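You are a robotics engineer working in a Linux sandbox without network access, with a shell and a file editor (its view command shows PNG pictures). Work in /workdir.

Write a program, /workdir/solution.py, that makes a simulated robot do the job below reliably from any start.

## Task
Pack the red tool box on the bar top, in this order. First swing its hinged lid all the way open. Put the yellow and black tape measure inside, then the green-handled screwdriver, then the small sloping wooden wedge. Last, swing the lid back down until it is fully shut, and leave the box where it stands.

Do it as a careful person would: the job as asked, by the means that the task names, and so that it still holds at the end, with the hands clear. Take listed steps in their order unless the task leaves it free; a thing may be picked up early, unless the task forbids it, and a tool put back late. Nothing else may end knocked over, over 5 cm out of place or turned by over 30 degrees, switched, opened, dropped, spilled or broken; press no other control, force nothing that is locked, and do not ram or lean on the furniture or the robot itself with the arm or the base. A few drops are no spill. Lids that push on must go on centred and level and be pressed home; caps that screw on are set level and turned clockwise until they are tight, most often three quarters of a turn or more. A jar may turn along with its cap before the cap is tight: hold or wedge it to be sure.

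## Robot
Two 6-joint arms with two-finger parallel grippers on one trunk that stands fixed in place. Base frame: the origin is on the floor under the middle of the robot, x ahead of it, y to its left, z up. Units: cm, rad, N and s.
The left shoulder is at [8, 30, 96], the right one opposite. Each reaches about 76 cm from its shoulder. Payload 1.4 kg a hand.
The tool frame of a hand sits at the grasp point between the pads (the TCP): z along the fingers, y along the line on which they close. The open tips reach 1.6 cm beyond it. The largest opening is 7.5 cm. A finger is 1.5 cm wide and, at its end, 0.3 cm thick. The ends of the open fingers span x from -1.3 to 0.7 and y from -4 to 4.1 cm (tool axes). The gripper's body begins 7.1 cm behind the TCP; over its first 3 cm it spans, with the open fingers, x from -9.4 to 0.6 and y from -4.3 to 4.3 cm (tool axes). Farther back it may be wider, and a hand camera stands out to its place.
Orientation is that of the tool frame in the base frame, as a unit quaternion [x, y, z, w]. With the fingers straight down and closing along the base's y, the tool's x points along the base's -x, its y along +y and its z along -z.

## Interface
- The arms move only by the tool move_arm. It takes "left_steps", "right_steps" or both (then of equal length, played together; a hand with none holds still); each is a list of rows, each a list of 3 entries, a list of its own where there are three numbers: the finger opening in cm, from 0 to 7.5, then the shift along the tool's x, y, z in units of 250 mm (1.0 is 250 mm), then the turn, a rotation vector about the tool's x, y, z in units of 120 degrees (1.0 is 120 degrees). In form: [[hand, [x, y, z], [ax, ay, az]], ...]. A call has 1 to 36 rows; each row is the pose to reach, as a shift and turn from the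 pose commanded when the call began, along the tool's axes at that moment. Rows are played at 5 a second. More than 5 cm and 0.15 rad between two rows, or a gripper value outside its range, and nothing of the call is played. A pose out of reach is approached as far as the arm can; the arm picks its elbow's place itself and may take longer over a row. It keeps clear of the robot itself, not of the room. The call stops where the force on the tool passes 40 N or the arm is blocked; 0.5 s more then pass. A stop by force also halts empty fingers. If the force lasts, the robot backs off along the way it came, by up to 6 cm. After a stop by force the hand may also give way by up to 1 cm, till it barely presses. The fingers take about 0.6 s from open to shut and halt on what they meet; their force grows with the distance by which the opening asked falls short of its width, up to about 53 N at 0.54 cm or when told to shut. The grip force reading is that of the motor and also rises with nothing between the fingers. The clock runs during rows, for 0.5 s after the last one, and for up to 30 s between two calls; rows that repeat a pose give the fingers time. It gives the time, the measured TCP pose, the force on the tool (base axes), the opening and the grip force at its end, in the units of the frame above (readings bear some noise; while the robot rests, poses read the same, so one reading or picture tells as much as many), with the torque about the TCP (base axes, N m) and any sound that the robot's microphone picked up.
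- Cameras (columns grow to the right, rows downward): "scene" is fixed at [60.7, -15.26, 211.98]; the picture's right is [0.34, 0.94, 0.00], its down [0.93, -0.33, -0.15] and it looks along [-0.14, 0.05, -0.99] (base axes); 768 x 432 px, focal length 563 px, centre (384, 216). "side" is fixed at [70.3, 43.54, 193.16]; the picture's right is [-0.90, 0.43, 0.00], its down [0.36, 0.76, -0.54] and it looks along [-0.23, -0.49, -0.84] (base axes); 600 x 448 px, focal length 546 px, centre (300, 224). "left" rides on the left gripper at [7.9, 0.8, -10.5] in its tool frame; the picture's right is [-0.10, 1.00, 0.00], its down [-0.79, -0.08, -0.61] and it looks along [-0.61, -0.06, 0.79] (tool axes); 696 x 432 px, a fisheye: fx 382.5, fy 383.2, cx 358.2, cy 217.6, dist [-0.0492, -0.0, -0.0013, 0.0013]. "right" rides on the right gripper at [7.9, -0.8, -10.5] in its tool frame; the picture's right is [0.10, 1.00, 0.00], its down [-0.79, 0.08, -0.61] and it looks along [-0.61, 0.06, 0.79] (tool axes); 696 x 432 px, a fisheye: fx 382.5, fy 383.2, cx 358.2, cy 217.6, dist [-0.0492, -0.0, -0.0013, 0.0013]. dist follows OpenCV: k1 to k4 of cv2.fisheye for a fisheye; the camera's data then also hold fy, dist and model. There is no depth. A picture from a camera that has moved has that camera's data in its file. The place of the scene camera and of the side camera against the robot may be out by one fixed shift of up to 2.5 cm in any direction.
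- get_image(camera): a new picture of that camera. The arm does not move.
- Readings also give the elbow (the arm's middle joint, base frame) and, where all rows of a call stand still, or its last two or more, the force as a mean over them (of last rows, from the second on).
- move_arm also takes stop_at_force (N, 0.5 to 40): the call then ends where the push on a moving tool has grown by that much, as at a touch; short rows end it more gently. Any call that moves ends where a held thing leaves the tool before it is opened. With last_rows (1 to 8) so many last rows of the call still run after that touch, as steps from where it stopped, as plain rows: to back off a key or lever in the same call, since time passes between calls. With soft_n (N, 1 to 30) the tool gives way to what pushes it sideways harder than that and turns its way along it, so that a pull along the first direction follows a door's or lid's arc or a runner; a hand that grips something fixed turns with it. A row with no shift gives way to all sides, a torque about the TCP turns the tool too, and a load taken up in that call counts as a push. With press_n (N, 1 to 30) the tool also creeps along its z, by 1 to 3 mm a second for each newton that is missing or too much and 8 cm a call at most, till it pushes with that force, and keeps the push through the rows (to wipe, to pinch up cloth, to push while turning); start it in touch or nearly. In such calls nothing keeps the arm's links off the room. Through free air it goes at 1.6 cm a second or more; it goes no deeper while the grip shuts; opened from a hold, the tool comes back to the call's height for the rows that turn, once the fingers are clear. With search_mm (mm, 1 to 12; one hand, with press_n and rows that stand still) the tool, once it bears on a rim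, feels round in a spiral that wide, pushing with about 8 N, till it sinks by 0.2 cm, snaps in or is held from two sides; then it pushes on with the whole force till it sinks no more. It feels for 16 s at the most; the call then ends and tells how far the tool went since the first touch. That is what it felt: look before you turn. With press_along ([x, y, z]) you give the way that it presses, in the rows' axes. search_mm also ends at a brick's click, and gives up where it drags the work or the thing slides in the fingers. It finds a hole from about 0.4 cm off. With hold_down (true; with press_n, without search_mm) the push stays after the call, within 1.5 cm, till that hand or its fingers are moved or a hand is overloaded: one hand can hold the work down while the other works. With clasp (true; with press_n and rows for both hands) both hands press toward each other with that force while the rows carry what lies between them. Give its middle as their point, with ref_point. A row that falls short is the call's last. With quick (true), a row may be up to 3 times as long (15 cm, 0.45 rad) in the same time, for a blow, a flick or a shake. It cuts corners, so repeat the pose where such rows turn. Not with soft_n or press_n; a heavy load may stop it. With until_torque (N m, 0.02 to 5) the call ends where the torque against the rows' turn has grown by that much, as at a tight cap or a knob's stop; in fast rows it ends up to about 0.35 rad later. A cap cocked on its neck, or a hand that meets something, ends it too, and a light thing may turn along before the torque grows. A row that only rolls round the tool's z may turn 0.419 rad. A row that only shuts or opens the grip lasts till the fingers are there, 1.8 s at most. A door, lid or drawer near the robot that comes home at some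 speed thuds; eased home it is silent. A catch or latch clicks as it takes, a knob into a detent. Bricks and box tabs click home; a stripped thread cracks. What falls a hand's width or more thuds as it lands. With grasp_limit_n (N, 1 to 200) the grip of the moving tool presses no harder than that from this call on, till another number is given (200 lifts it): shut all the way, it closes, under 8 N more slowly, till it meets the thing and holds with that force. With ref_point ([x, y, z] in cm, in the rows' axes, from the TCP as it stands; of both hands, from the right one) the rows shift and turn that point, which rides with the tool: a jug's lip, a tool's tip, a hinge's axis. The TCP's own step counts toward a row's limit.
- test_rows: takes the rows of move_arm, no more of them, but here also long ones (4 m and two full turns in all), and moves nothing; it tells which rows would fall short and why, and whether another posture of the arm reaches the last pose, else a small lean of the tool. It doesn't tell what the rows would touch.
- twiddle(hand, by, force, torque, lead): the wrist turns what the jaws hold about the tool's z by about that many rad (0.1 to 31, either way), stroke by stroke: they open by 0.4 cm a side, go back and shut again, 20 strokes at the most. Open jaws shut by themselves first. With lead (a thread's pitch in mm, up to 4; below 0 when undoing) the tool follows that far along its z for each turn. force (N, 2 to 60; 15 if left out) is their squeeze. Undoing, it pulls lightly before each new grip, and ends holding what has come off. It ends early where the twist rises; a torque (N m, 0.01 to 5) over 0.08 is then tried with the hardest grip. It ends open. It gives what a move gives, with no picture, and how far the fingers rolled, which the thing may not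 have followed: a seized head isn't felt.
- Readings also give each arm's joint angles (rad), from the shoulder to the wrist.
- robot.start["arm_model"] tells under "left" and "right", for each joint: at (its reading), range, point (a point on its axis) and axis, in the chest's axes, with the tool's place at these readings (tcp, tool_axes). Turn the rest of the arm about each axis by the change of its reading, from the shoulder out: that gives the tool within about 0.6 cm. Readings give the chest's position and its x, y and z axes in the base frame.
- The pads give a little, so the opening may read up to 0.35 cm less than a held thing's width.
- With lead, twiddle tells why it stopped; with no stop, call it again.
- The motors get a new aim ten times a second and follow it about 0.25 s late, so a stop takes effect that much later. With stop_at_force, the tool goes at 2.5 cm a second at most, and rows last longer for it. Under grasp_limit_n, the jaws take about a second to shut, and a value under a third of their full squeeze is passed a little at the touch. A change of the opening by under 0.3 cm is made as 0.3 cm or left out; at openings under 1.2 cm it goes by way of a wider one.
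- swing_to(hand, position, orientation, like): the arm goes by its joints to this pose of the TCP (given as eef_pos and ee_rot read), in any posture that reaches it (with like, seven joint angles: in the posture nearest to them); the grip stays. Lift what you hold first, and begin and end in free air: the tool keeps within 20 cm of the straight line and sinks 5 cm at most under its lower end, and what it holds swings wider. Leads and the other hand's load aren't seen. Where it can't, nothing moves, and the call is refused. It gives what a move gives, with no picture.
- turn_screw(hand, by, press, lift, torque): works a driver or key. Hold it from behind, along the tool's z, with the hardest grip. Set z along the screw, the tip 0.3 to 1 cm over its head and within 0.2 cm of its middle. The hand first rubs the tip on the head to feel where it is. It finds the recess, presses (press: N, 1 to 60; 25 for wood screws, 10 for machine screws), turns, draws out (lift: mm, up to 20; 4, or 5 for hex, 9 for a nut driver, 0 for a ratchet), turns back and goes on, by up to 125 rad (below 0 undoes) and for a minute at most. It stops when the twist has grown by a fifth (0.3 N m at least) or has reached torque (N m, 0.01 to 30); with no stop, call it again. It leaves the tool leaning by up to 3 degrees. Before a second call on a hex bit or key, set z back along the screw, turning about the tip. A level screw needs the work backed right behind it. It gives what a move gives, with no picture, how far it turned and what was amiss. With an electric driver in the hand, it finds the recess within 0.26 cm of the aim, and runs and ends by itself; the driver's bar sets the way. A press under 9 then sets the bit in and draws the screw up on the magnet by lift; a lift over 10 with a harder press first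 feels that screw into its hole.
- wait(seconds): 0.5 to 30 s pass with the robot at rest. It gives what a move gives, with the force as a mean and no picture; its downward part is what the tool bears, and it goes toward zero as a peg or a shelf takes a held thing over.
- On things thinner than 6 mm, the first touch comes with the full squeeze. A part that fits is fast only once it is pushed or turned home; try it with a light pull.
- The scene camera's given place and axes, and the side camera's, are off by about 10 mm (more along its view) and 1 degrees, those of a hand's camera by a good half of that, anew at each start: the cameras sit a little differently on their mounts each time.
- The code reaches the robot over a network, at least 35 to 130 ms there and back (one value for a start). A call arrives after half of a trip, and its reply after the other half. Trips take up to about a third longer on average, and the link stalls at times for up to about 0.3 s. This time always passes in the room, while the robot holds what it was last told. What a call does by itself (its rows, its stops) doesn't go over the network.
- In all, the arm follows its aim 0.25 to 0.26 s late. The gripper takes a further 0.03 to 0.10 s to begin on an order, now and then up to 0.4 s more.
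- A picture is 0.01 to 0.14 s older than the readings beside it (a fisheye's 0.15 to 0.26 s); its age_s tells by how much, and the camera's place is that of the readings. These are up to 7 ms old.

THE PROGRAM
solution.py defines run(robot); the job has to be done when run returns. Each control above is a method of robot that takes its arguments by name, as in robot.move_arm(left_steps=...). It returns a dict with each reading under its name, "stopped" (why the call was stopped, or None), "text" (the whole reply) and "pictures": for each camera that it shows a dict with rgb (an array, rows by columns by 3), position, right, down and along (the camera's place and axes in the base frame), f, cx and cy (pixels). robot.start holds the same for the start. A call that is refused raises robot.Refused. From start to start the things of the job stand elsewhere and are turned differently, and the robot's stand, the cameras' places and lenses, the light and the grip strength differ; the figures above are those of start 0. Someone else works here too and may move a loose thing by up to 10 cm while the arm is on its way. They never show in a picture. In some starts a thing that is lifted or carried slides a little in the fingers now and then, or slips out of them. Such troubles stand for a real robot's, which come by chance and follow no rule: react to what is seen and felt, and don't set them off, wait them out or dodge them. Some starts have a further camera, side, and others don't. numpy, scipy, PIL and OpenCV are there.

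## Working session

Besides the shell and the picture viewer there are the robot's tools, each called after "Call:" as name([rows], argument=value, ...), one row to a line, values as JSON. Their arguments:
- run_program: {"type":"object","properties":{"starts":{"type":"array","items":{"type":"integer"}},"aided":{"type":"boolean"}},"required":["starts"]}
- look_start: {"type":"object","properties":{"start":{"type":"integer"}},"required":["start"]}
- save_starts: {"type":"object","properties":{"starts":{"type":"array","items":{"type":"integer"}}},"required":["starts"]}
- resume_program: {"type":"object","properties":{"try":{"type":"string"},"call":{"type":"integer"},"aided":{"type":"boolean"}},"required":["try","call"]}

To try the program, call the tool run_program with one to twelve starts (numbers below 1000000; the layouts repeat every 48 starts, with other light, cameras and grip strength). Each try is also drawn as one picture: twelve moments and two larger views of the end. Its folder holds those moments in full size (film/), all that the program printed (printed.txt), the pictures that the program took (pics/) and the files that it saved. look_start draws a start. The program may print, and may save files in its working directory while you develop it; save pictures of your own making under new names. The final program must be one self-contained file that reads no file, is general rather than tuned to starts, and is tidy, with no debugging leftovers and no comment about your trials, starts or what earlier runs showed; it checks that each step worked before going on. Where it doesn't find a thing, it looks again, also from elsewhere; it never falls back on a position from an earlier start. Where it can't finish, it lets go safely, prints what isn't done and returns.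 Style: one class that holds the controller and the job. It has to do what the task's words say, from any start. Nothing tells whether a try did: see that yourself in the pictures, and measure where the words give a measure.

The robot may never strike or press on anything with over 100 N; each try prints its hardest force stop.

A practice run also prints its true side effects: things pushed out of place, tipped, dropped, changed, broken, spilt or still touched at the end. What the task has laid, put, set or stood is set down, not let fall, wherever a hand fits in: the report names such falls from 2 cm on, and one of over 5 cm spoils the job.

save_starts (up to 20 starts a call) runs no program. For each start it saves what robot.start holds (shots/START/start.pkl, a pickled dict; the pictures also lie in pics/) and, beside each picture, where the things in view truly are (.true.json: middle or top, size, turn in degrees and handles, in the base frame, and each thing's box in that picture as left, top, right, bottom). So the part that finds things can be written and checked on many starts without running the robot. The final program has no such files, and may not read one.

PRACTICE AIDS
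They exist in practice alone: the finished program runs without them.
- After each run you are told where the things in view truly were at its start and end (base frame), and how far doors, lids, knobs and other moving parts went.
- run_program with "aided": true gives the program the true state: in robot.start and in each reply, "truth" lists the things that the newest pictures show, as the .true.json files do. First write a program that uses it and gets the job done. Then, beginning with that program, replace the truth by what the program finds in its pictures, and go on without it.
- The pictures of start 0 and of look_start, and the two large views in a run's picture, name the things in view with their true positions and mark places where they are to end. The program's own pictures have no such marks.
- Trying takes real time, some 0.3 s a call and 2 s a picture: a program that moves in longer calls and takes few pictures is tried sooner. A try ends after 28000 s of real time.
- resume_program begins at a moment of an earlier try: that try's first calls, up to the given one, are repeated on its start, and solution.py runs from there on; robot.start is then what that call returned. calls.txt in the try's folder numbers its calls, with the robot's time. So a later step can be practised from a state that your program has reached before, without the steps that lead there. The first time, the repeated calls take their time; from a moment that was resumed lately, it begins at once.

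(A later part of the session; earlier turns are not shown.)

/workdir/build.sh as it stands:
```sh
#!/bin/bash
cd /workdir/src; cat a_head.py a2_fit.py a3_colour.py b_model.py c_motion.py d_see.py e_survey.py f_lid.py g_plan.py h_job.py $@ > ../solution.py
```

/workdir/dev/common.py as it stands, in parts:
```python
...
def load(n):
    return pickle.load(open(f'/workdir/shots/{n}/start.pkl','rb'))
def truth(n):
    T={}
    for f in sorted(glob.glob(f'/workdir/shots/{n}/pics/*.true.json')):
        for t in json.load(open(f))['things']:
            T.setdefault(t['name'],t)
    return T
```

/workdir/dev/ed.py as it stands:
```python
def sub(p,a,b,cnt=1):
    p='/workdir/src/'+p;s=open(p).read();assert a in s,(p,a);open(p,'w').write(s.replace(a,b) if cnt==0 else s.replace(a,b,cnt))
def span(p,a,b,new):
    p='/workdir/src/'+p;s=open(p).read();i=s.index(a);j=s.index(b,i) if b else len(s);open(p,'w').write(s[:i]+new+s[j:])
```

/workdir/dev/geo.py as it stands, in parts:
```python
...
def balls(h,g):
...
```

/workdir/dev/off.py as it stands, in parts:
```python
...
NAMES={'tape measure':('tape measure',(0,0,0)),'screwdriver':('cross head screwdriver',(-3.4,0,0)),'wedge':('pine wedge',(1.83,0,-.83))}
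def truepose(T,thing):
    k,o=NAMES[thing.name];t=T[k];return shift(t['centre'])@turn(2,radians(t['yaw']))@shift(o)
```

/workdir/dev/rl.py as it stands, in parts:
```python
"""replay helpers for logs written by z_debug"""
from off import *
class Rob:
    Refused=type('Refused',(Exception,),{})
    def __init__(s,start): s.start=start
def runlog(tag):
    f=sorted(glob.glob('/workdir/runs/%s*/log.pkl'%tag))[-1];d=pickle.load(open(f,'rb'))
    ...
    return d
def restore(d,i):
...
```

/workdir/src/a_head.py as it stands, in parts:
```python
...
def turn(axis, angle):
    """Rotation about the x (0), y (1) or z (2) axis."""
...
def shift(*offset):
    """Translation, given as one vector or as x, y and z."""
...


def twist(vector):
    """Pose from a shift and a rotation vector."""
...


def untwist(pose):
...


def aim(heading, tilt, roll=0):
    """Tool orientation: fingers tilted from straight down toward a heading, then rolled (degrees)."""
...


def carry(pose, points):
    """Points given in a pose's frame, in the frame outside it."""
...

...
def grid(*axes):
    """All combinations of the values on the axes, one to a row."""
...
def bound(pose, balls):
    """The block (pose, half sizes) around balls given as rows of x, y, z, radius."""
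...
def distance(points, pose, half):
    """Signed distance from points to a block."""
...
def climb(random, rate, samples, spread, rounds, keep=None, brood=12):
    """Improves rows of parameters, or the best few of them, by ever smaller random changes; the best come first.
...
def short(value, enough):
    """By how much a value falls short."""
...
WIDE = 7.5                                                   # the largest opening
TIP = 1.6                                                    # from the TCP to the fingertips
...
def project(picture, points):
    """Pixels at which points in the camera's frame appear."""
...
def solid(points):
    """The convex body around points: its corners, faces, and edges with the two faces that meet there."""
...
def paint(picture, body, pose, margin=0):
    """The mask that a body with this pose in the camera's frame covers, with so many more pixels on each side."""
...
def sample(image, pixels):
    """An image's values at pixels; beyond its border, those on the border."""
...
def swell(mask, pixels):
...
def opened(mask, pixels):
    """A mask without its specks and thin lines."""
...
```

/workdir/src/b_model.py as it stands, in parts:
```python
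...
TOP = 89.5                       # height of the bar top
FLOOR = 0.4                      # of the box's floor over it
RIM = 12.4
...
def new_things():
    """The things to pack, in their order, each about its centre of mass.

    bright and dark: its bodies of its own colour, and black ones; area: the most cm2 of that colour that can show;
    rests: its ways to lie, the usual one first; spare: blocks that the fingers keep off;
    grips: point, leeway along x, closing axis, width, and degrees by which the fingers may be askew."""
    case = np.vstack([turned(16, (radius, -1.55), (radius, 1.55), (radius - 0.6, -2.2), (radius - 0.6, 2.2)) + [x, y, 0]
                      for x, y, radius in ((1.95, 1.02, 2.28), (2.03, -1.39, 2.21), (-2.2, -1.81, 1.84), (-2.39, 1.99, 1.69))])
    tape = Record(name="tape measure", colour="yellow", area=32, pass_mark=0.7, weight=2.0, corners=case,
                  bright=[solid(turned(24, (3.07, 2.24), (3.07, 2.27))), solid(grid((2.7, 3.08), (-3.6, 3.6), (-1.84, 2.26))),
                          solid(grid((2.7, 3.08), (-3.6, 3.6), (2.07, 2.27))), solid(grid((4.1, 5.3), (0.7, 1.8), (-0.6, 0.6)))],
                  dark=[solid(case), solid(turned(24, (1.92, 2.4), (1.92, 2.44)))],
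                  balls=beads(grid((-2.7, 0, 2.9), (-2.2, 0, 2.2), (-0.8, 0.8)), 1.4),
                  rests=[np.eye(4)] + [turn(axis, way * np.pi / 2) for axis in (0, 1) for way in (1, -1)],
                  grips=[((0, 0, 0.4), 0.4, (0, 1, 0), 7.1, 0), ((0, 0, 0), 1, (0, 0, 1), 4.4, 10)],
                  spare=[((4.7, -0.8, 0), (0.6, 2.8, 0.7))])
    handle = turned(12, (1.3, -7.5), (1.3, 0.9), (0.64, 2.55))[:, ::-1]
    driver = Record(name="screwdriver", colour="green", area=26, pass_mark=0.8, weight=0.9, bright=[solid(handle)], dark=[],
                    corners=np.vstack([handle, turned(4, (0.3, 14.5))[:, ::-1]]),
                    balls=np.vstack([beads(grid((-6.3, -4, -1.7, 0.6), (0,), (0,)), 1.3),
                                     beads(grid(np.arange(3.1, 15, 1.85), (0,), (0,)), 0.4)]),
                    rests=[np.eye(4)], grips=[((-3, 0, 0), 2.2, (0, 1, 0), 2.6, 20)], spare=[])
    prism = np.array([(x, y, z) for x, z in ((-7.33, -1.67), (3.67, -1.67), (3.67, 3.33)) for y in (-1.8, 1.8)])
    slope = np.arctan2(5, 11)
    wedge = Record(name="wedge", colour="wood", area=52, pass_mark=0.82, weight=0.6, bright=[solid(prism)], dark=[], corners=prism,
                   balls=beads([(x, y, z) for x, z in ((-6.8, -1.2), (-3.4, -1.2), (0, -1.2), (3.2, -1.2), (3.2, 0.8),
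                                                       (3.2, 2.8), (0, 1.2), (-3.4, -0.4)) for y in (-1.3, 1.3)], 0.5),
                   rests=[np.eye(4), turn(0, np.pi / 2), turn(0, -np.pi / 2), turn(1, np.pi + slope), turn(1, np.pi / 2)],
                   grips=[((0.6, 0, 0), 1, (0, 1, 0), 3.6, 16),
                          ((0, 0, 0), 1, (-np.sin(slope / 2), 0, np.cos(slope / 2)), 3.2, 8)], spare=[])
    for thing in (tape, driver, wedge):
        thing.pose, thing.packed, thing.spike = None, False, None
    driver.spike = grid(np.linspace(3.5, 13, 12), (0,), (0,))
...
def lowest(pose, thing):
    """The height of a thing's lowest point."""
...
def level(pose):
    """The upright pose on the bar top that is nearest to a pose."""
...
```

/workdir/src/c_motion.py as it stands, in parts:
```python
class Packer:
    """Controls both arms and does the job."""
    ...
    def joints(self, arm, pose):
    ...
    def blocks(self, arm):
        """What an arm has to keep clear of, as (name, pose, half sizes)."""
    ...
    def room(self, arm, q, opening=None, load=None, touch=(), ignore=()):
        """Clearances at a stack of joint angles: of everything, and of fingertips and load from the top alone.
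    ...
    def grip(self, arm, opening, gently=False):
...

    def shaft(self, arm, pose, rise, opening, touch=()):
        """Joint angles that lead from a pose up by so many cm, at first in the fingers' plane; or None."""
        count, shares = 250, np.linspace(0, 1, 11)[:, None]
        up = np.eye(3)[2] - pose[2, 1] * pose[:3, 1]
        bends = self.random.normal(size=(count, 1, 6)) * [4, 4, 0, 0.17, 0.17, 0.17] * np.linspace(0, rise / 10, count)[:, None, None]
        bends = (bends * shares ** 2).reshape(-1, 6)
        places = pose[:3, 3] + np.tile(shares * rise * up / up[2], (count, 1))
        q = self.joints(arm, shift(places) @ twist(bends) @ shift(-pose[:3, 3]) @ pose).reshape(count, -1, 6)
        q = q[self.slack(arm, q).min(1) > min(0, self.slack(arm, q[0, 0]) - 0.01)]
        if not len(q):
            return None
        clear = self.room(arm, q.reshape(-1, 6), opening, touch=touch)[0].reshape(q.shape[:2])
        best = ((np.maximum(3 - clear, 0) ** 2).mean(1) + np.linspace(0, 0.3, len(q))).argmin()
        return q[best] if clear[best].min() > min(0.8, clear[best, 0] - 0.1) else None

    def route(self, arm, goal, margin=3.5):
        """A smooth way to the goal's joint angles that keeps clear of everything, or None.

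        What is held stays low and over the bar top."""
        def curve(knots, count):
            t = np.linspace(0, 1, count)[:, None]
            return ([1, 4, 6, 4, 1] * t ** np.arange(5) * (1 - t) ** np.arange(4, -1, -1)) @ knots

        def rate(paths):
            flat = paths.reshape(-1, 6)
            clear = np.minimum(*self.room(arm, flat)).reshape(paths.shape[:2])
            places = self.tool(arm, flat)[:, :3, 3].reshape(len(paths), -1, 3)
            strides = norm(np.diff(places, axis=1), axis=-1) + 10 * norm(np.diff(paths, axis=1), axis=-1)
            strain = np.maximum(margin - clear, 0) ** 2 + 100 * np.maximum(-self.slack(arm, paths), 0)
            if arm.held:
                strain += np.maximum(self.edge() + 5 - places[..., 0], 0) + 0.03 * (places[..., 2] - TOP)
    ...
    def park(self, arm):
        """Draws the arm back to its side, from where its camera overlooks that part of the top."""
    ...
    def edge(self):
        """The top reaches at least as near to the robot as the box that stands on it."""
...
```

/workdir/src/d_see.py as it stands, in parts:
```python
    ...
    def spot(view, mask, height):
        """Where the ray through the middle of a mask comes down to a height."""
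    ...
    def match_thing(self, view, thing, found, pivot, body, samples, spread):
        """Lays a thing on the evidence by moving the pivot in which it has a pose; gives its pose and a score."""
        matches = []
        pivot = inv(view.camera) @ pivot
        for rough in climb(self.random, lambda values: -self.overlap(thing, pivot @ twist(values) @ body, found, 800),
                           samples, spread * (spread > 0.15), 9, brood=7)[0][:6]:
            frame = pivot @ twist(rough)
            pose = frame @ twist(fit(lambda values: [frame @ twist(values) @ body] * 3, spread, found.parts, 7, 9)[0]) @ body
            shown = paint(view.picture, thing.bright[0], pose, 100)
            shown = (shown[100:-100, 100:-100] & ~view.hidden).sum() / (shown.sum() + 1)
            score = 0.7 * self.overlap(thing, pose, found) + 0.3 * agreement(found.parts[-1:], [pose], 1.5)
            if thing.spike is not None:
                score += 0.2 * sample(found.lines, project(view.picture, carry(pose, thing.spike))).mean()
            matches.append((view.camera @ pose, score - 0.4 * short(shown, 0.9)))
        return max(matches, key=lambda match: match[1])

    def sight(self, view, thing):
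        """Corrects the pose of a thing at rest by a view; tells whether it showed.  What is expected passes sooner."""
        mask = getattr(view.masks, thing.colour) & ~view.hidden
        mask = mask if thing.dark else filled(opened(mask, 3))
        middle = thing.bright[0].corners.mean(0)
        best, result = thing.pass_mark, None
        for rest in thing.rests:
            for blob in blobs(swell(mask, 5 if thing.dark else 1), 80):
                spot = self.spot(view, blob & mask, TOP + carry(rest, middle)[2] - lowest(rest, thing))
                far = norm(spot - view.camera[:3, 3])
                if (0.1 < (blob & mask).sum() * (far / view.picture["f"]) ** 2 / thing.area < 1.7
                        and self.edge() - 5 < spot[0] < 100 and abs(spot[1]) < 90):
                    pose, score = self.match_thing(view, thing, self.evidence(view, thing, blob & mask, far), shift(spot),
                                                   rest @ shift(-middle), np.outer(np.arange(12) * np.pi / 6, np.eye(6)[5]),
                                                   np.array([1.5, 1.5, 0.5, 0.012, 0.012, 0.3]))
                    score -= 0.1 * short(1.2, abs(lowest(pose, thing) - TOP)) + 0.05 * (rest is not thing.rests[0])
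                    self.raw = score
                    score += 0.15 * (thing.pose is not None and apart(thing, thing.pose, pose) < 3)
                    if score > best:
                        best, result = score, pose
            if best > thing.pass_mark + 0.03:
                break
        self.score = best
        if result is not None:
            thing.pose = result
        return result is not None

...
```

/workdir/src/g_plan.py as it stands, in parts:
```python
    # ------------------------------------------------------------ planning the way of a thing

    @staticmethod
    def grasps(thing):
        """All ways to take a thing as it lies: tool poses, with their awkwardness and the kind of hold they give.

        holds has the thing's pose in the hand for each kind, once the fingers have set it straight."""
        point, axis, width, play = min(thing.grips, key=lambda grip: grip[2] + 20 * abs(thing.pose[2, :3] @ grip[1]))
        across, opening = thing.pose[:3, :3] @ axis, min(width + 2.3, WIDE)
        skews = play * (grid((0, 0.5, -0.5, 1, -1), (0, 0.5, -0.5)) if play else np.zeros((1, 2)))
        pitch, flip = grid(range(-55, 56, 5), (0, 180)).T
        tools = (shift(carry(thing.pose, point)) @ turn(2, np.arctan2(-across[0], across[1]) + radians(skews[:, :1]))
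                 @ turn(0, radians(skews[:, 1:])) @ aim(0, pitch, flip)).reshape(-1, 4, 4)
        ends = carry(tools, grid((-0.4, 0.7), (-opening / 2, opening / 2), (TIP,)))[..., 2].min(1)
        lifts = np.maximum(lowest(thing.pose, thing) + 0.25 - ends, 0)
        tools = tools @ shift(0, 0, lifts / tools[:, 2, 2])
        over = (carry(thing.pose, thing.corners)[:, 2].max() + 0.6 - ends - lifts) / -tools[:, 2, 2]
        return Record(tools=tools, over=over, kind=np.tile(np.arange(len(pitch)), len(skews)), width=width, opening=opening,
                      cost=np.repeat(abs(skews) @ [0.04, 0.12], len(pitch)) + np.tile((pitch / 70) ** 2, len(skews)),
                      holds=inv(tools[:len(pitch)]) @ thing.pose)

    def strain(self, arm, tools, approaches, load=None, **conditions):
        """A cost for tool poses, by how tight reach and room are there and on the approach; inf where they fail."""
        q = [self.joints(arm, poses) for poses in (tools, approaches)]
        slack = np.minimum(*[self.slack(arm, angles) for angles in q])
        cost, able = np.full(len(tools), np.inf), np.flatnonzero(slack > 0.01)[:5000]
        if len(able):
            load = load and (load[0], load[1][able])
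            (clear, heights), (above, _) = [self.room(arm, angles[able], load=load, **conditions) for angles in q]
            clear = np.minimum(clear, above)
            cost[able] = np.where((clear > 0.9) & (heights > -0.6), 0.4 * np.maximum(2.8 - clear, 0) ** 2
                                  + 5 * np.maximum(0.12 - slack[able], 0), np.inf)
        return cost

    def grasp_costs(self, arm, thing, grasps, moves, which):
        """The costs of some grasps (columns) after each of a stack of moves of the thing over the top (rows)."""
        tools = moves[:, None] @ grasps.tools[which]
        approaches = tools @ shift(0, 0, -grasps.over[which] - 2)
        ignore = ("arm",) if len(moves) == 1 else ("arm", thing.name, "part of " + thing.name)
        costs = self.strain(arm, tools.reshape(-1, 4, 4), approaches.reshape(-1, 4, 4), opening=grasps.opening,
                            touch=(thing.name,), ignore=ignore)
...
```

View /workdir/dev/c.jpg

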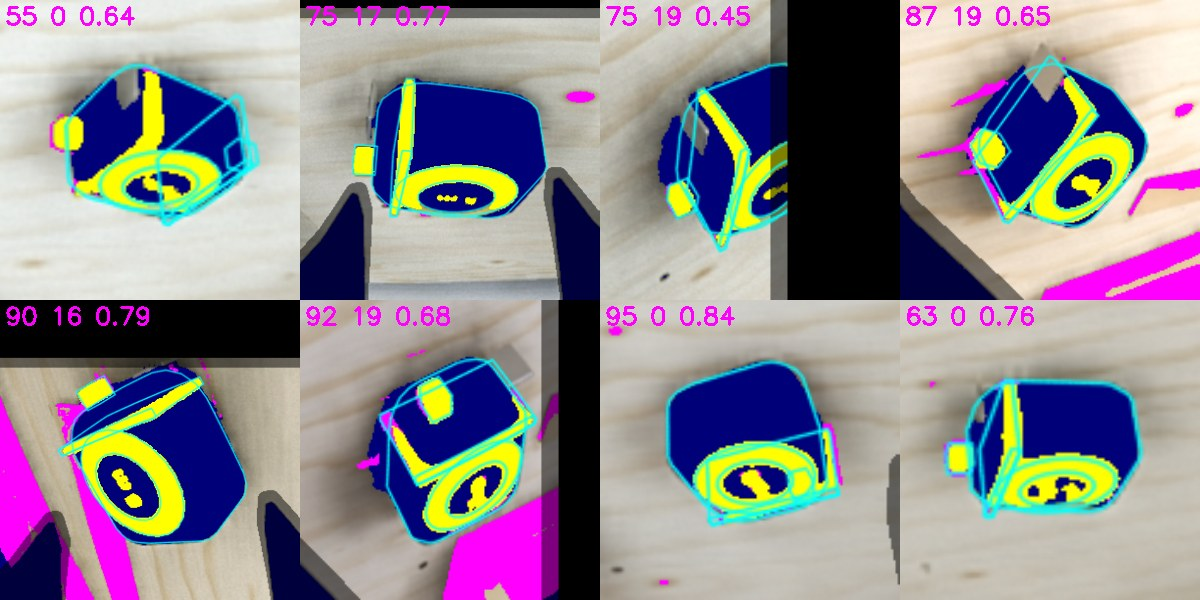

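```bash
cd /workdir/dev; python - <<'EOF'
from ed import *
sub('d_see.py','9, brood=7)[0][:6]:','10, brood=8)[0]:')
sub('d_see.py','np.outer(np.arange(12) * np.pi / 6, np.eye(6)[5])','np.outer(np.arange(8) * np.pi / 4, np.eye(6)[5])')
sub('d_see.py','0.012, 0.012, 0.3]))','0.012, 0.012, 0.35]))')
sub('b_model.py','pass_mark=0.7,','pass_mark=0.67,')
span('c_motion.py','    def shaft(','    def route(','''    def shaft(self, arm, pose, rise, opening, touch=()):
        """Joint angles that lead from a pose up by so many cm, at first in the fingers' plane; or None."""
        shares = np.linspace(0, 1, 11)[:, None]

        def ways(values):
            bends = (values[:, None, :6] * shares + values[:, None, 6:] * shares ** 2).reshape(-1, 6)
            bends[:, 2] = np.tile(rise * shares[:, 0], len(values))
            return shift(pose[:3, 3]) @ twist(bends) @ shift(-pose[:3, 3]) @ pose

        def rate(values):
            poses = ways(values)
            q = self.joints(arm, poses)
            clear, heights = self.room(arm, q, opening, touch=touch)
            aside = untwist(inv(pose) @ poses).reshape(len(values), -1, 6)[:, int(np.ceil(25 / rise))]
            costs = self.tightness(self.slack(arm, q), clear, heights - min(heights[0], 0)).reshape(len(values), -1)
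            return costs.mean(1) + costs.max(1) + norm(aside * [0.1, 2, 0, 6, 1, 6], axis=1) + 0.1 * norm(values / spread, axis=1)

        spread = np.tile([2, 2, 1, 0.1, 0.1, 0.1], 2) * rise / 8
        samples = spread * self.random.normal(size=(300, 12)) * np.linspace(0, 1.5, 300)[:, None]
        q = self.joints(arm, ways(climb(self.random, rate, samples, 0.6 * spread, 14, 4)[0][:1]))
        clear = self.room(arm, q, opening, touch=touch)[0]
        return q if self.slack(arm, q).min() > -0.03 and clear.min() > min(0.6, clear[0] - 0.2) else None

    @staticmethod
    def tightness(slack, clear, heights):
        """A cost for having little to spare in the joints' ranges and in room; it soars where they fail."""
        return (5 * short(slack, 0.12) + 0.4 * short(clear, 2.8) ** 2
                + 150 * short(slack, 0.02) + 10 * short(clear, 1) + 10 * short(heights, -0.3))

''')
open('/workdir/src/g_plan.py','w').write('''    # ------------------------------------------------------------ planning the way of a thing
    # A grasp is a row of pitch (degrees), flip (0 or 1), place along the thing and two skews (each -1 to 1).

    def some_grasps(self, count):
        grasps = self.random.uniform([-55, 0, -1, -1, -1], [55, 2, 1, 1, 1], (count, 5))
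        grasps[:, 1] //= 1
        return grasps

    @staticmethod
    def grasping(thing, grasps):
        """For grasps of a thing as it lies: the tool's poses, how far it backs off to be over the thing, how awkward
        they are, and the thing's pose in the hand once the fingers have set it straight."""
        point, leeway, axis, width, play = min(thing.grips, key=lambda grip: grip[3] + 20 * abs(thing.pose[2, :3] @ grip[2]))
        across, opening = thing.pose[:3, :3] @ axis, min(width + 2.3, WIDE)
        pitch, flip, along, yaw, roll = np.clip(grasps, [-55, 0, -1, -1, -1], [55, 1, 1, 1, 1]).T
        points = point + np.outer(leeway * along, [1, 0, 0])
        straight = shift(carry(thing.pose, points)) @ turn(2, np.arctan2(-across[0], across[1]))
        facing = aim(0, pitch, 180 * flip)
        tools = straight @ turn(2, radians(play * yaw)) @ turn(0, radians(play * roll / 2)) @ facing
        ends = carry(tools, grid((-0.4, 0.7), (-opening / 2, opening / 2), (TIP,)))[..., 2].min(1)
        lifts = short(ends, lowest(thing.pose, thing) + 0.25)
        raised = shift(0, 0, lifts / tools[:, 2, 2])
        return Record(tools=tools @ raised, holds=inv(straight @ facing @ raised) @ thing.pose, width=width, opening=opening,
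                      over=(carry(thing.pose, thing.corners)[:, 2].max() + 0.6 - ends - lifts) / -tools[:, 2, 2],
                      costs=(pitch / 70) ** 2 + play * (0.05 * abs(yaw) + 0.06 * abs(roll)) + 0.04 * norm(points, axis=1) ** 2)

    def strain(self, arm, tools, approaches, load=None, **conditions):
        """How tight it is for an arm at tool poses and on the approach to them."""
        q = np.array([self.joints(arm, poses) for poses in (tools, approaches)])
        slack = self.slack(arm, q).min(0)
        clear, heights, able = np.zeros(len(tools)), np.zeros(len(tools)), slack > -0.15
        if able.any():
            rooms = [self.room(arm, angles[able], load=load and (load[0], load[1][able]), **conditions) for angles in q]
            clear[able], heights[able] = np.min(rooms, 0)
        return self.tightness(slack, np.maximum(clear, -3), heights) + 40 * ~able

    def taking(self, arm, thing, grasps, moves=None):
        """The costs of grasps where a thing lies, or after moves of it over the top."""
        hold = self.grasping(thing, grasps)
        tools = hold.tools if moves is None else moves @ hold.tools
        ignore = ("arm",) if moves is None else ("arm", thing.name, "part of " + thing.name)
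        return hold.costs + self.strain(arm, tools, tools @ shift(0, 0, -hold.over - 2), opening=hold.opening,
                                        touch=(thing.name,), ignore=ignore)

    def landings(self, arm, thing, holds, opening, tries, spot=None):
        """Ways to set a thing down in the box, or at a spot on the top, for each of some holds, the best first.

        Gives the tool's poses, the holds' numbers and the costs."""
        frame, floor = (level(self.box), self.box[2, 3] + FLOOR) if spot is None else (spot, TOP)
        lying = inv(level(thing.pose)) @ thing.pose
        ends = grid((-0.4, 0.7), (-opening / 2, opening / 2), (TIP,))

        def place(values):
            x, y, yaw, tilt_x, tilt_y, lift, number = values.T
            poses = frame @ shift(x, y, 0) @ turn(2, yaw) @ turn(0, tilt_x) @ turn(1, tilt_y) @ lying
            tools = poses @ inv(holds)[number.astype(int)]
            raised = shift(0, 0, floor + short(-lift, 0) - np.minimum(lowest(poses, thing), carry(tools, ends)[..., 2].min(1)))
            return raised @ poses, raised @ tools

        def rate(values):
            poses, tools = place(values)
            drops = short(lying[2, 3] - lowest(lying, thing) + floor, poses[:, 2, 3])
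            costs = (drops + 2 * short(1.2, drops) + 10 * short(3, drops) + norm(values[:, 3:5] * thing.tippy, axis=1)
                     + 8 * (opening == WIDE) * abs(tools[:, 2, 1]))
            if spot is None:
                costs += 10 * short([18, 8.4], abs(carry(inv(self.box) @ poses, thing.balls[:, :3])[..., :2]).max(1)).sum(1)
            else:
                costs += norm(values[:, :3] * [1, 1, 10], axis=1)
            return costs + self.strain(arm, tools, shift(0, 0, 3) @ tools, (thing, holds[values[:, 6].astype(int)]),
                                       opening=opening, ignore=("arm", thing.name, "part of " + thing.name))

        span = np.array([16, 7, np.pi, 0.4, 0.4, 1, 0]) if spot is None else np.array([1, 1, 0.1, 0.3, 0.3, 0.5, 0])
        samples = self.random.uniform(-span, span, (len(holds), 250 * tries, 7))
        samples[..., 6] = np.arange(len(holds))[:, None]
        best = np.argsort(rate(samples.reshape(-1, 7)).reshape(len(holds), -1))[:, :tries, None]
        values, costs = climb(self.random, rate, np.take_along_axis(samples, best, 1).reshape(-1, 7),
                              np.minimum(span, [2, 1.5, 0.3, 0.15, 0.15, 0.6, 0]), 20, brood=10)
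        return Record(tools=place(values)[1], numbers=values[:, 6].astype(int), costs=costs)

    def stowing(self, arm, thing):
        """A function that gives, for grasps, the cost of setting a thing down in the box with them."""
        pitches = np.arange(-55, 56, 11)
        hold = self.grasping(thing, grid(pitches, (0, 1), (0,), (0,), (0,)))
        landings, table = self.landings(arm, thing, hold.holds, hold.opening, 4), np.full(2 * len(pitches), 99.0)
        np.minimum.at(table, landings.numbers, landings.costs)
        return lambda grasps: np.where(grasps[:, 1], *[np.interp(grasps[:, 0], pitches, table[flip::2]) for flip in (1, 0)])

    def vacancy(self, thing):
        """A function that gives, for moves of a thing over the top, how far it ends from all that isn't bare top."""
        corner = np.array([self.edge() - 5, self.box[1, 3] - 55, TOP])
        cells = corner + grid(range(45), range(125), (0,))
        bare = distance(cells, *bound(thing.pose, thing.balls + [0, 0, 0, 3])) < 0
        for arm in self.arms:
            self.park(arm)
            view = self.look(arm)
            own = swell(paint(view.picture, solid(thing.corners), inv(view.camera) @ thing.pose), 12)
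            taken = opened(np.any(list(vars(view.masks).values()), 0), 5) & ~own | view.hidden
            bare |= ~sample(taken, project(view.picture, carry(inv(view.camera), cells)))
        for name, pose, half in self.blocks(self.left):
            if name != "arm" and thing.name not in name:
                bare &= distance(cells, pose, half) > 0.5
        bare = (bare & (distance(cells, self.box, (20, 10, 9)) > 0)).reshape(45, 125)
        bare[:4], bare[-1], bare[:, [0, -1]] = False, False, False
        gaps = cv2.distanceTransform(bare.astype("u1"), cv2.DIST_L2, 5) - cv2.distanceTransform((~bare).astype("u1"), cv2.DIST_L2, 5)
        return lambda moves: (sample(gaps, (carry(moves @ thing.pose, thing.balls[:, :3]) - corner)[..., 1::-1])
                              - thing.balls[:, 3]).min(1)

    def pushing(self, arm, thing, pushes):
        """For pushes with the shut fingers: the tool's first and last poses, the costs, and the thing's moves if the
        fingertip sticks to it.  A push is a row of place round the thing, slant, stroke, heading, tilt and roll."""
        place, slant, stroke, heading, tilt, roll = np.clip(pushes, [-9, -0.4, 1.5, -90, 0, -180], [9, 0.4, 8, 90, 55, 180]).T
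        middle, flat = thing.pose[:2, 3] @ [1, 1j], carry(thing.pose, thing.corners)[:, :2] - thing.pose[:2, 3]
        sides = ConvexHull(flat).equations
        normals = sides[:, :2] @ [1, 1j]
        nears = (np.exp(1j * place)[:, None] * normals.conj()).real / -sides[:, 2]
        first, way = np.exp(1j * place) / nears.max(1), -normals[nears.argmax(1)] * np.exp(1j * slant)
        spin = 0 * stroke
        for _ in range(5):
            spin += ((first * np.exp(1j * spin)).conj() * way).imag * stroke / 5 / (np.var(flat, 0).sum() / 2 + abs(first) ** 2)
        contact, centre = middle + first, middle + first + way * stroke - first * np.exp(1j * spin)
        facing = aim(np.degrees(np.angle(middle - 6 + 30j * arm.side)) + heading, tilt, roll) @ shift(-0.2, 0, -TIP)
        start, touch, end = [shift((contact + way * far).real, (contact + way * far).imag, lowest(thing.pose, thing) + 0.9) @ facing
                             for far in (-2.5, -0.5, stroke - 0.5)]
        costs = (self.strain(arm, start, shift(0, 0, 5) @ start, opening=0, ignore=("arm",))
                 + self.strain(arm, touch, touch, opening=0, touch=(thing.name,), ignore=("arm",))
                 + self.strain(arm, end, shift(0, 0, 5) @ end, opening=0, ignore=("arm", thing.name, "part of " + thing.name)))
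        return Record(start=start, end=end, costs=0.4 * costs + 0.1 * stroke + abs(slant),
                      moves=shift(centre.real, centre.imag, 0) @ turn(2, spin) @ shift(-middle.real, -middle.imag, 0))

    def plan(self, thing):
        """The next move for a thing: into the box, or else to a spot or a turn from which that goes better."""
        stowing = {arm.name: self.stowing(arm, thing) for arm in self.arms}
        sway, here = np.array([10, 0, 0.4, 0.4, 0.4]), inv(level(thing.pose))

        def finish(arm, grasps, moves=None):
            return self.taking(arm, thing, grasps, moves) + stowing[arm.name](grasps)

        def best(rate, samples, spread, rounds):
            values, costs = climb(self.random, rate, samples, spread, rounds, 16, 10)
            return values[:1], costs[0]

        def direct(arm):
            grasp, cost = best(lambda grasps: finish(arm, grasps), self.some_grasps(500), sway, 10)
            return Record(cost=cost, arm=arm, hold=self.grasping(thing, grasp), spot=None)

        def relay(arm, second, takes):
            def spots(values):
                return shift(values[:, 0], values[:, 1], TOP) @ turn(2, values[:, 2])

            def rate(values):
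                moves = spots(values) @ here
                return (0.5 * self.taking(arm, thing, values[:, 3:8]) + 0.5 * self.taking(arm, thing, values[:, 3:8] * [1, 1, 1, 0, 0], moves)
                        + finish(second, values[:, 8:], moves) + crowding(moves))

            places = self.random.uniform([self.edge() + 3, self.box[1, 3] - 45, 0], [self.edge() + 25, self.box[1, 3] + 50, 7], (30000, 3))
            places = places[vacancy(spots(places) @ here) > 1][:6000]
            values, cost = best(rate, np.c_[places, self.random.choice(takes, len(places)), self.some_grasps(len(places))],
                                np.r_[2, 2, 0.2, sway, sway], 20)
            return Record(cost=cost + 2, arm=arm, hold=self.grasping(thing, values[:, 3:8]), spot=spots(values)[0])

        def push(arm):
            def rate(values):
                pushes = self.pushing(arm, thing, values[:, :6])
                later = self.taking(arm, thing, values[:, 6:], pushes.moves) + np.min([stow(values[:, 6:]) for stow in stowing.values()], 0)
                return pushes.costs + 4 * np.log1p(later / 3) + crowding(pushes.moves)

            samples = self.random.uniform([0, -0.4, 2, -50, 5, -90], [7, 0.4, 8, 50, 55, 90], (4000, 6))
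            values, cost = best(rate, np.c_[samples, self.some_grasps(4000)], np.r_[0.2, 0.15, 1.5, 12, 8, 20, sway], 20)
            pushes = self.pushing(arm, thing, values[:, :6])
            return Record(cost=cost + 6 + 99 * (pushes.costs[0] > 8), arm=arm, hold=None, start=pushes.start[0], end=pushes.end[0], move=pushes.moves[0])

        def crowding(moves):
            return 0.3 * short(vacancy(moves), 4.5) ** 2 + 5 * short(vacancy(moves), 2)

        options = [direct(arm) for arm in self.arms]
        if min(option.cost for option in options) > 4.5:
            vacancy = self.vacancy(thing)
            for arm in self.arms:
                takes, costs = climb(self.random, lambda grasps: self.taking(arm, thing, grasps), self.some_grasps(600), sway / 2, 4, 100, 4)
                if costs[0] < 10:
                    options += [relay(arm, second, takes[costs < costs[0] + 3]) for second in self.arms
                                if stowing[second.name](self.some_grasps(200)).min() < 10]
        if min(option.cost for option in options) > 11:
            options += [push(arm) for arm in self.arms]
        move = min(options, key=lambda option: option.cost)
        if move.cost > 45:
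            raise RuntimeError(f"the {thing.name} is out of reach")
        return move
''')
sub('b_model.py','weight=2.0,','weight=2.0, tippy=(2, 2),')
sub('b_model.py','weight=0.9,','weight=0.9, tippy=(0.3, 1),')
sub('b_model.py','weight=0.6,','weight=0.6, tippy=(1.5, 1),')
EOF
cat > t12.py <<'EOF'
from rl import *
from common import load,truth
def setup(n):
    P=Packer(Rob(load(n)));T=truth(n);tb=T['tool box']
    P.box=shift(*tb['centre'][:2],TOP)@turn(2,radians(tb['yaw']+180))
    for t in P.things: t.pose=truepose(T,t) if NAMES[t.name][0] in T else None
    for a in P.arms: a.q=a.goal=P.joints(a, shift(29, -35 * a.side, 111) @ aim(0, 27))
    def look(arm):
        v=P.view(dict(arm.lens,rgb=arm.lens['rgb']*0+210),arm);return v
    P.look=look
    return P
if __name__=='__main__':
  for n in eval(sys.argv[1]):
    P=setup(n);s='%2d %s'%(n,P.box[:2,3])
    P.lid=105
    for th in P.things:
        if th.pose is None: s+=' ?';continue
        s+=' |';t0=time.time()
        for k in range(4):
            try: m=P.plan(th)
            except RuntimeError as e: s+=' FAIL';break
            s+=' %s%s%.1f'%(m.arm.name[0],'P' if m.hold is None else 'D' if m.spot is None else 'S',m.cost)
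            if m.hold is None: th.pose=m.move@th.pose
            elif m.spot is None:
                h=m.hold.holds[0];th.in_hand=h;m.arm.held=th;z0=th.pose[2,3]
                L=P.landings(m.arm,th,h[None],m.hold.opening,16);path=None
                for j,tool in enumerate(L.tools[:6]):
                    path=P.shaft(m.arm,tool,RIM+2.5,m.hold.opening)
                    if path is not None: break
                if path is None: s+='(noshaft)'
                else:
                    up=P.shaft(m.arm,m.hold.tools[0],5,m.hold.width)
                    th.pose=L.tools[j]@h;s+='(%d c%.1f d%.1f)'%(j,L.costs[j],th.pose[2,3]-z0-FLOOR)
                    if up is None: s+='(noup)'
                    else:
                        g=m.arm.goal;m.arm.goal=up[-1];r=P.route(m.arm,path[-1],3);m.arm.goal=g
                        if r is None: s+='(noroute)'
                m.arm.held=None
                break
            else: th.pose=m.spot@inv(level(th.pose))@th.pose
        s+=' %.0fs'%(time.time()-t0)
    print(s,flush=True)
EOF
export OMP_NUM_THREADS=1; time (timeout 570 python t12.py 'range(0,24,2)' > o0.txt 2>&1 & timeout 570 python t12.py 'range(1,24,2)' > o1.txt 2>&1; wait); sort -n o0.txt o1.txt
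```

```text
 0 [53.  -6.3] | lD1.4(0 c0.8 d0.4) 5s | rD2.5(0 c6.2 d2.4) 5s | rD3.8(0 c5.9 d1.7) 6s
 1 [63.   1.8] | lP8.3 lD1.9(0 c1.3 d0.4) 10s | rD6.0(0 c3.1 d1.3) 8s | lP12.9 lS12.0 rD9.1(0 c6.1 d2.2) 22s
 2 [53.  -3.1] | lD0.5(0 c0.1 d0.0) 5s | rS4.4 rD2.3(0 c5.1 d2.0) 11s | rD6.0(0 c4.1 d1.1) 10s
 3 [ 68.  -10.9] | lS4.0 rD1.3(0 c0.2 d0.0) 6s | rD8.4(0 c4.7 d1.9) 5s | lP12.5 lP13.8 lP13.4 lS13.6 25s
 4 [63.   0.9] | lD2.9(0 c1.6 d0.4) 4s | rD4.0(0 c7.0 d2.0) 4s | lP14.6 lP13.2 lP13.1 lP13.4 32s
 5 [63.  -0.2] | lD3.0(0 c2.8 d1.2) 3s | rD4.5(0 c7.8 d2.3) 5s | lP14.4 lP14.1 lP14.4 lP13.8 19s
 6 [58.   1.5] | lD1.6(0 c1.2 d0.7) 4s | rD4.1(0 c5.1 d1.7) 4s | lD8.7(0 c5.2 d1.9) 10s
 7 [58.  -1.1] | lD1.3(0 c0.6 d0.3) 4s | rD2.6(0 c6.7 d1.2) 5s | lS7.8 rD3.9(0 c2.7 d1.2) 13s
 8 [58.  -2.3] | lD1.4(0 c0.9 d0.4) 5s | rD2.7(0 c4.2 d1.5) 4s | rS9.3 rD5.3(0 c3.1 d1.2) 14s
 9 [63.  -6.4] | lS3.7 rD0.9(0 c0.0 d0.0) 9s | rD2.5(0 c3.8 d1.5) 5s | lS10.2 rS6.1 rD3.1(0 c4.9 d1.6) 17s
10 [58.  10.8] | lD0.3(0 c0.0 d0.0) 5s | rS7.1 lD3.4(0 c2.0 d0.1) 13s | lS3.8 lD2.5(0 c1.2 d0.3) 12s
11 [58.  -7.9] | lS2.8 rD0.4(0 c0.0 d0.0) 11s | rD3.9(0 c0.8 d0.0) 4s | rS6.1 rD4.0(0 c3.5 d1.4) 13s
12 [58.  -7.9] | lD4.5(0 c3.3 d0.8) 5s | rD3.3(0 c5.3 d1.7) 6s | rS6.5 rD5.0(0 c2.1 d0.7) 16s
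13 [63.   4.1] | lD1.3(0 c0.9 d0.4) 5s | rP11.6 rS10.2 rD8.5(0 c11.1 d3.0) 22s | lP12.5 lD9.0(0 c7.6 d1.9) 17s
14 [68.  -9.9] | lS4.6 rD1.4(0 c0.3 d0.1) 10s | rD13.3(0 c18.8 d3.0) 9s | lP14.8 lP14.7 lP14.9 lP14.3 26s
15 [68.  -4.8] | lP8.4 lS10.5 rD3.0(0 c0.9 d0.0) 12s | rD7.2(0 c6.2 d2.3) 7s | lP14.0 lP13.4 lP13.2 lP13.3 34s
16 [58.   7.3] | lD0.4(0 c0.0 d0.0) 4s | rS8.8 rD5.6(0 c5.6 d0.6) 12s | lD5.5(0 c2.8 d1.1) 13s
17 [64.6  2. ] | lD2.4(0 c2.0 d0.5) 6s | rD8.5(0 c6.3 d2.3) 9s | lP13.5 lP13.5 lP13.3 lP13.5 29s
18 [53.   2.5] | lD0.7(0 c0.2 d0.0) 6s | rD3.3(0 c4.7 d1.9) 6s | lD2.6(0 c1.9 d1.0) 5s
19 [58.   0.4] | lD0.8(0 c0.3 d0.1) 5s | rD2.5(0 c7.7 d2.2) 5s | lD6.9(0 c6.5 d1.6) 10s
20 [58.  -8.1] | lD4.2(0 c3.7 d1.0) 5s | rD3.3(0 c3.2 d1.4) 6s | lS7.4 rD7.9(0 c6.3 d2.3) 18s
21 [58.  7.] | lD0.4(0 c0.0 d0.0) 6s | rD2.1(0 c0.7 d0.0) 6s | lS8.0 lD6.9(0 c6.9 d2.6) 12s
22 [63. -2.] | lP7.4 lD4.0(0 c2.8 d0.8) 8s | rS7.8 rD4.7(0 c8.2 d2.6) 14s | rS10.7 rD12.4(0 c10.4 d1.1) 14s
23 [58.  13.3] | lD0.4(0 c0.0 d0.0) 4s | rS5.0 lD1.5(0 c0.3 d0.0) 8s | lD2.0(0 c3.9 d0.3) 3s
real	6m25.508s
user	11m47.249s
sys	0m6.951s
```

```bash
cd /workdir/dev; cat > t13.py <<'EOF'
from t12 import *
for n in eval(sys.argv[1]):
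    P=setup(n);P.lid=105;print(n,P.box[:2,3])
    for th in P.things:
        pitches = np.arange(-55, 56, 11);G=grid(pitches, (0, 1), (0,), (0,), (0,));hold=P.grasping(th,G)
        for arm in P.arms:
            L=P.landings(arm,th,hold.holds,hold.opening,4);s=np.full(len(G),99.);np.minimum.at(s,L.numbers,L.costs);t=P.taking(arm,th,G)
            f=lambda a:' '.join(''.join('.' if x>10 else str(min(9,int(x))) for x in a[k::2]) for k in (0,1))
            B=inv(P.box)@L.tools
            print('   ',th.name[:5],arm.name[0],'take',f(t),' stow',f(s),' '.join('(%.0f,%.0f %.0f)%.1f'%(*B[k,:2,3],np.degrees(np.arccos(-B[k,2,2])),L.costs[k]) for k in (0,2,4,7,10,15,20) if L.costs[k]<8))
EOF
OMP_NUM_THREADS=1 python t13.py '[4,14,15,17,13]'
```

```text
4 [63.   0.9]
    tape  l take .....20000. .......717.  stow .5..6.89221 123.87..56. (-4,-3 52)1.2 (-3,-2 54)1.6 (-2,-0 52)2.0 (-0,-2 54)2.8 (1,-0 57)3.2 (-5,-4 52)5.2 (-3,1 35)6.8
    tape  r take ........... ...........  stow 75434333200 00143544567 (-0,1 50)0.7 (-1,-1 50)0.7 (-0,-1 50)0.7 (-1,2 50)0.8 (-1,2 49)1.1 (-2,-2 50)1.7 (-14,-1 23)3.2
    screw l take ........... ...........  stow 581214..210 1014111212. (-1,-1 49)0.6 (-1,0 50)0.9 (-2,1 36)1.2 (-2,1 48)1.2 (-6,-3 38)1.3 (-14,-4 31)1.8 (0,1 44)2.4
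    screw r take .....00000. ...........  stow 75.9.944100 101........ (-1,-1 47)0.3 (-1,1 49)0.5 (-4,-4 48)0.6 (-1,-1 49)0.8 (0,0 53)1.1 (-0,0 51)1.7 (-5,4 43)3.4
    wedge l take .......000. ...........  stow 542112..411 11689441134 (-1,-0 49)1.1 (-2,-1 48)1.3 (-1,-1 48)1.3 (-2,-3 50)1.5 (-3,-0 35)1.6 (-6,-4 51)1.8 (-1,2 38)2.1
    wedge r take ........... ...........  stow ...84...301 10135211125 (-1,-0 47)0.7 (-1,-1 48)0.7 (-1,-1 48)1.0 (-1,2 48)1.1 (-1,0 49)1.1 (-2,-2 49)1.4 (-8,4 22)1.7
14 [68.  -9.9]
    tape  l take ........... .0000......  stow ........... ........... 
    tape  r take ........... ...........  stow 75534543200 00144555458 (-3,-3 49)0.6 (-2,-2 49)0.7 (-0,2 51)0.8 (-1,2 50)0.9 (-1,-3 53)1.3 (-2,-2 49)1.7 (-11,-4 24)3.4
    screw l take ........... ...........  stow ........... ........... 
    screw r take ........... ..0........  stow .2447984100 102........ (-2,-1 47)0.3 (-5,-4 47)0.7 (-0,0 50)0.9 (-2,-1 48)0.9 (-2,-0 49)1.1 (-1,-4 50)1.6 (-2,-1 50)3.0
    wedge l take .........0. ...........  stow ........... ........... 
    wedge r take .........0. ...........  stow ..7..3..400 10144221124 (-2,-2 47)0.6 (-2,-2 48)0.9 (-1,2 48)1.0 (-1,0 48)1.1 (-0,-2 50)1.3 (-1,-0 49)1.4 (-9,-4 27)2.1
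15 [68.  -4.8]
    tape  l take ........... ...........  stow ........... ........... 
    tape  r take ........... ...........  stow .5545665211 1127566658. (-2,-3 54)1.4 (-1,2 53)1.4 (-1,1 53)1.5 (-2,3 55)1.7 (-1,0 55)2.1 (-10,-4 27)4.7 (-10,-4 27)5.4
    screw l take ........... ...........  stow ........... ........... 
    screw r take .........0. ...........  stow .3...797210 106........ (-2,0 50)0.7 (-2,1 51)0.9 (-1,-3 53)1.0 (-0,-1 54)1.2 (-2,-1 52)1.7 (-0,-4 56)2.8 (-1,5 42)5.4
    wedge l take ........00. ...........  stow ........... ........... 
    wedge r take ........... ...........  stow ..8.6.9.311 11268431235 (-2,2 51)1.5 (-1,1 51)1.6 (-6,4 30)1.7 (-1,3 51)1.7 (-2,-2 53)1.9 (-1,2 52)2.2 (-7,-4 35)2.4
17 [64.6  2. ]
    tape  l take ......0000. ...........  stow .6..6898321 129.9...5.. (-3,-1 53)1.5 (-2,-0 54)2.0 (-1,-2 57)2.4 (-2,-1 52)2.6 (-2,-3 55)3.5 (0,1 43)6.5
    tape  r take ........... ...........  stow .77.6564411 11267666579 (-1,-1 53)1.4 (-2,-2 53)1.5 (-1,2 53)1.5 (-1,-2 52)1.6 (-2,-1 52)2.3 (-1,-0 54)2.7 (-14,-3 26)5.2
    screw l take ........... ...........  stow 5.511...210 103...1.1.7 (-2,-1 50)0.8 (-1,0 51)1.0 (0,-4 59)1.3 (-2,1 49)1.6 (2,-2 47)2.0 (2,-1 56)2.5 (-5,-5 45)5.3
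    screw r take ........... ..4........  stow 85....88210 102........ (-1,-1 50)0.7 (-3,-3 49)1.0 (-1,1 52)1.1 (-1,1 52)1.2 (-1,3 50)1.6 (-1,-4 55)2.4 (-4,5 39)5.4
    wedge l take .......000. ...........  stow 6.22.3..411 1188..22244 (-2,-1 50)1.4 (-2,1 51)1.7 (-2,0 48)1.8 (-2,-1 49)2.1 (-4,1 33)2.3 (-5,1 30)3.7 (-2,-1 39)4.3
    wedge r take ........... ...........  stow ....56..611 11237231235 (-1,-0 51)1.4 (-1,1 51)1.5 (-7,4 28)1.6 (-1,1 51)1.7 (-1,1 52)1.8 (-7,4 28)2.0 (-4,4 35)2.5
13 [63.   4.1]
    tape  l take ......0000. ...........  stow 54465557100 002866543.5 (-3,-3 51)0.7 (-1,-1 50)0.9 (-2,-1 51)1.0 (-4,-3 52)1.2 (3,0 53)1.8 (-0,-2 54)2.2 (-2,1 34)4.1
    tape  r take ........... ...........  stow 96857664211 11264655..8 (-1,2 52)1.0 (-1,-2 52)1.0 (-2,2 52)1.1 (-1,1 53)1.3 (-1,1 52)1.4 (-1,0 54)2.2 (-14,-0 26)4.6
    screw l take ........... ...........  stow 42102.4.100 1002..008.6 (-1,0 46)0.3 (-1,-0 46)0.4 (1,-1 49)0.6 (-3,0 31)0.7 (-1,-2 51)0.9 (-0,-1 49)1.2 (-1,2 52)1.6
    screw r take ........... ...........  stow 66..9.8.201 103........ (-2,-2 48)0.5 (-1,1 50)0.9 (-1,1 51)1.2 (-1,-1 52)1.3 (-1,-2 51)1.8 (-2,-3 50)2.4 (-13,-2 32)6.4
    wedge l take ......6000. ...........  stow 521112..101 10168211233 (-1,-1 46)0.7 (-1,1 48)1.0 (-3,-3 48)1.0 (-2,1 50)1.3 (-1,0 34)1.4 (1,-3 52)1.6 (-4,1 29)2.0
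    wedge r take ........... ...........  stow ..8587..511 11636921125 (-1,-1 50)1.4 (-2,0 50)1.5 (-1,-1 50)1.5 (-2,-3 51)1.5 (-10,4 29)1.8 (-8,4 31)1.9 (-10,-4 31)2.3
```

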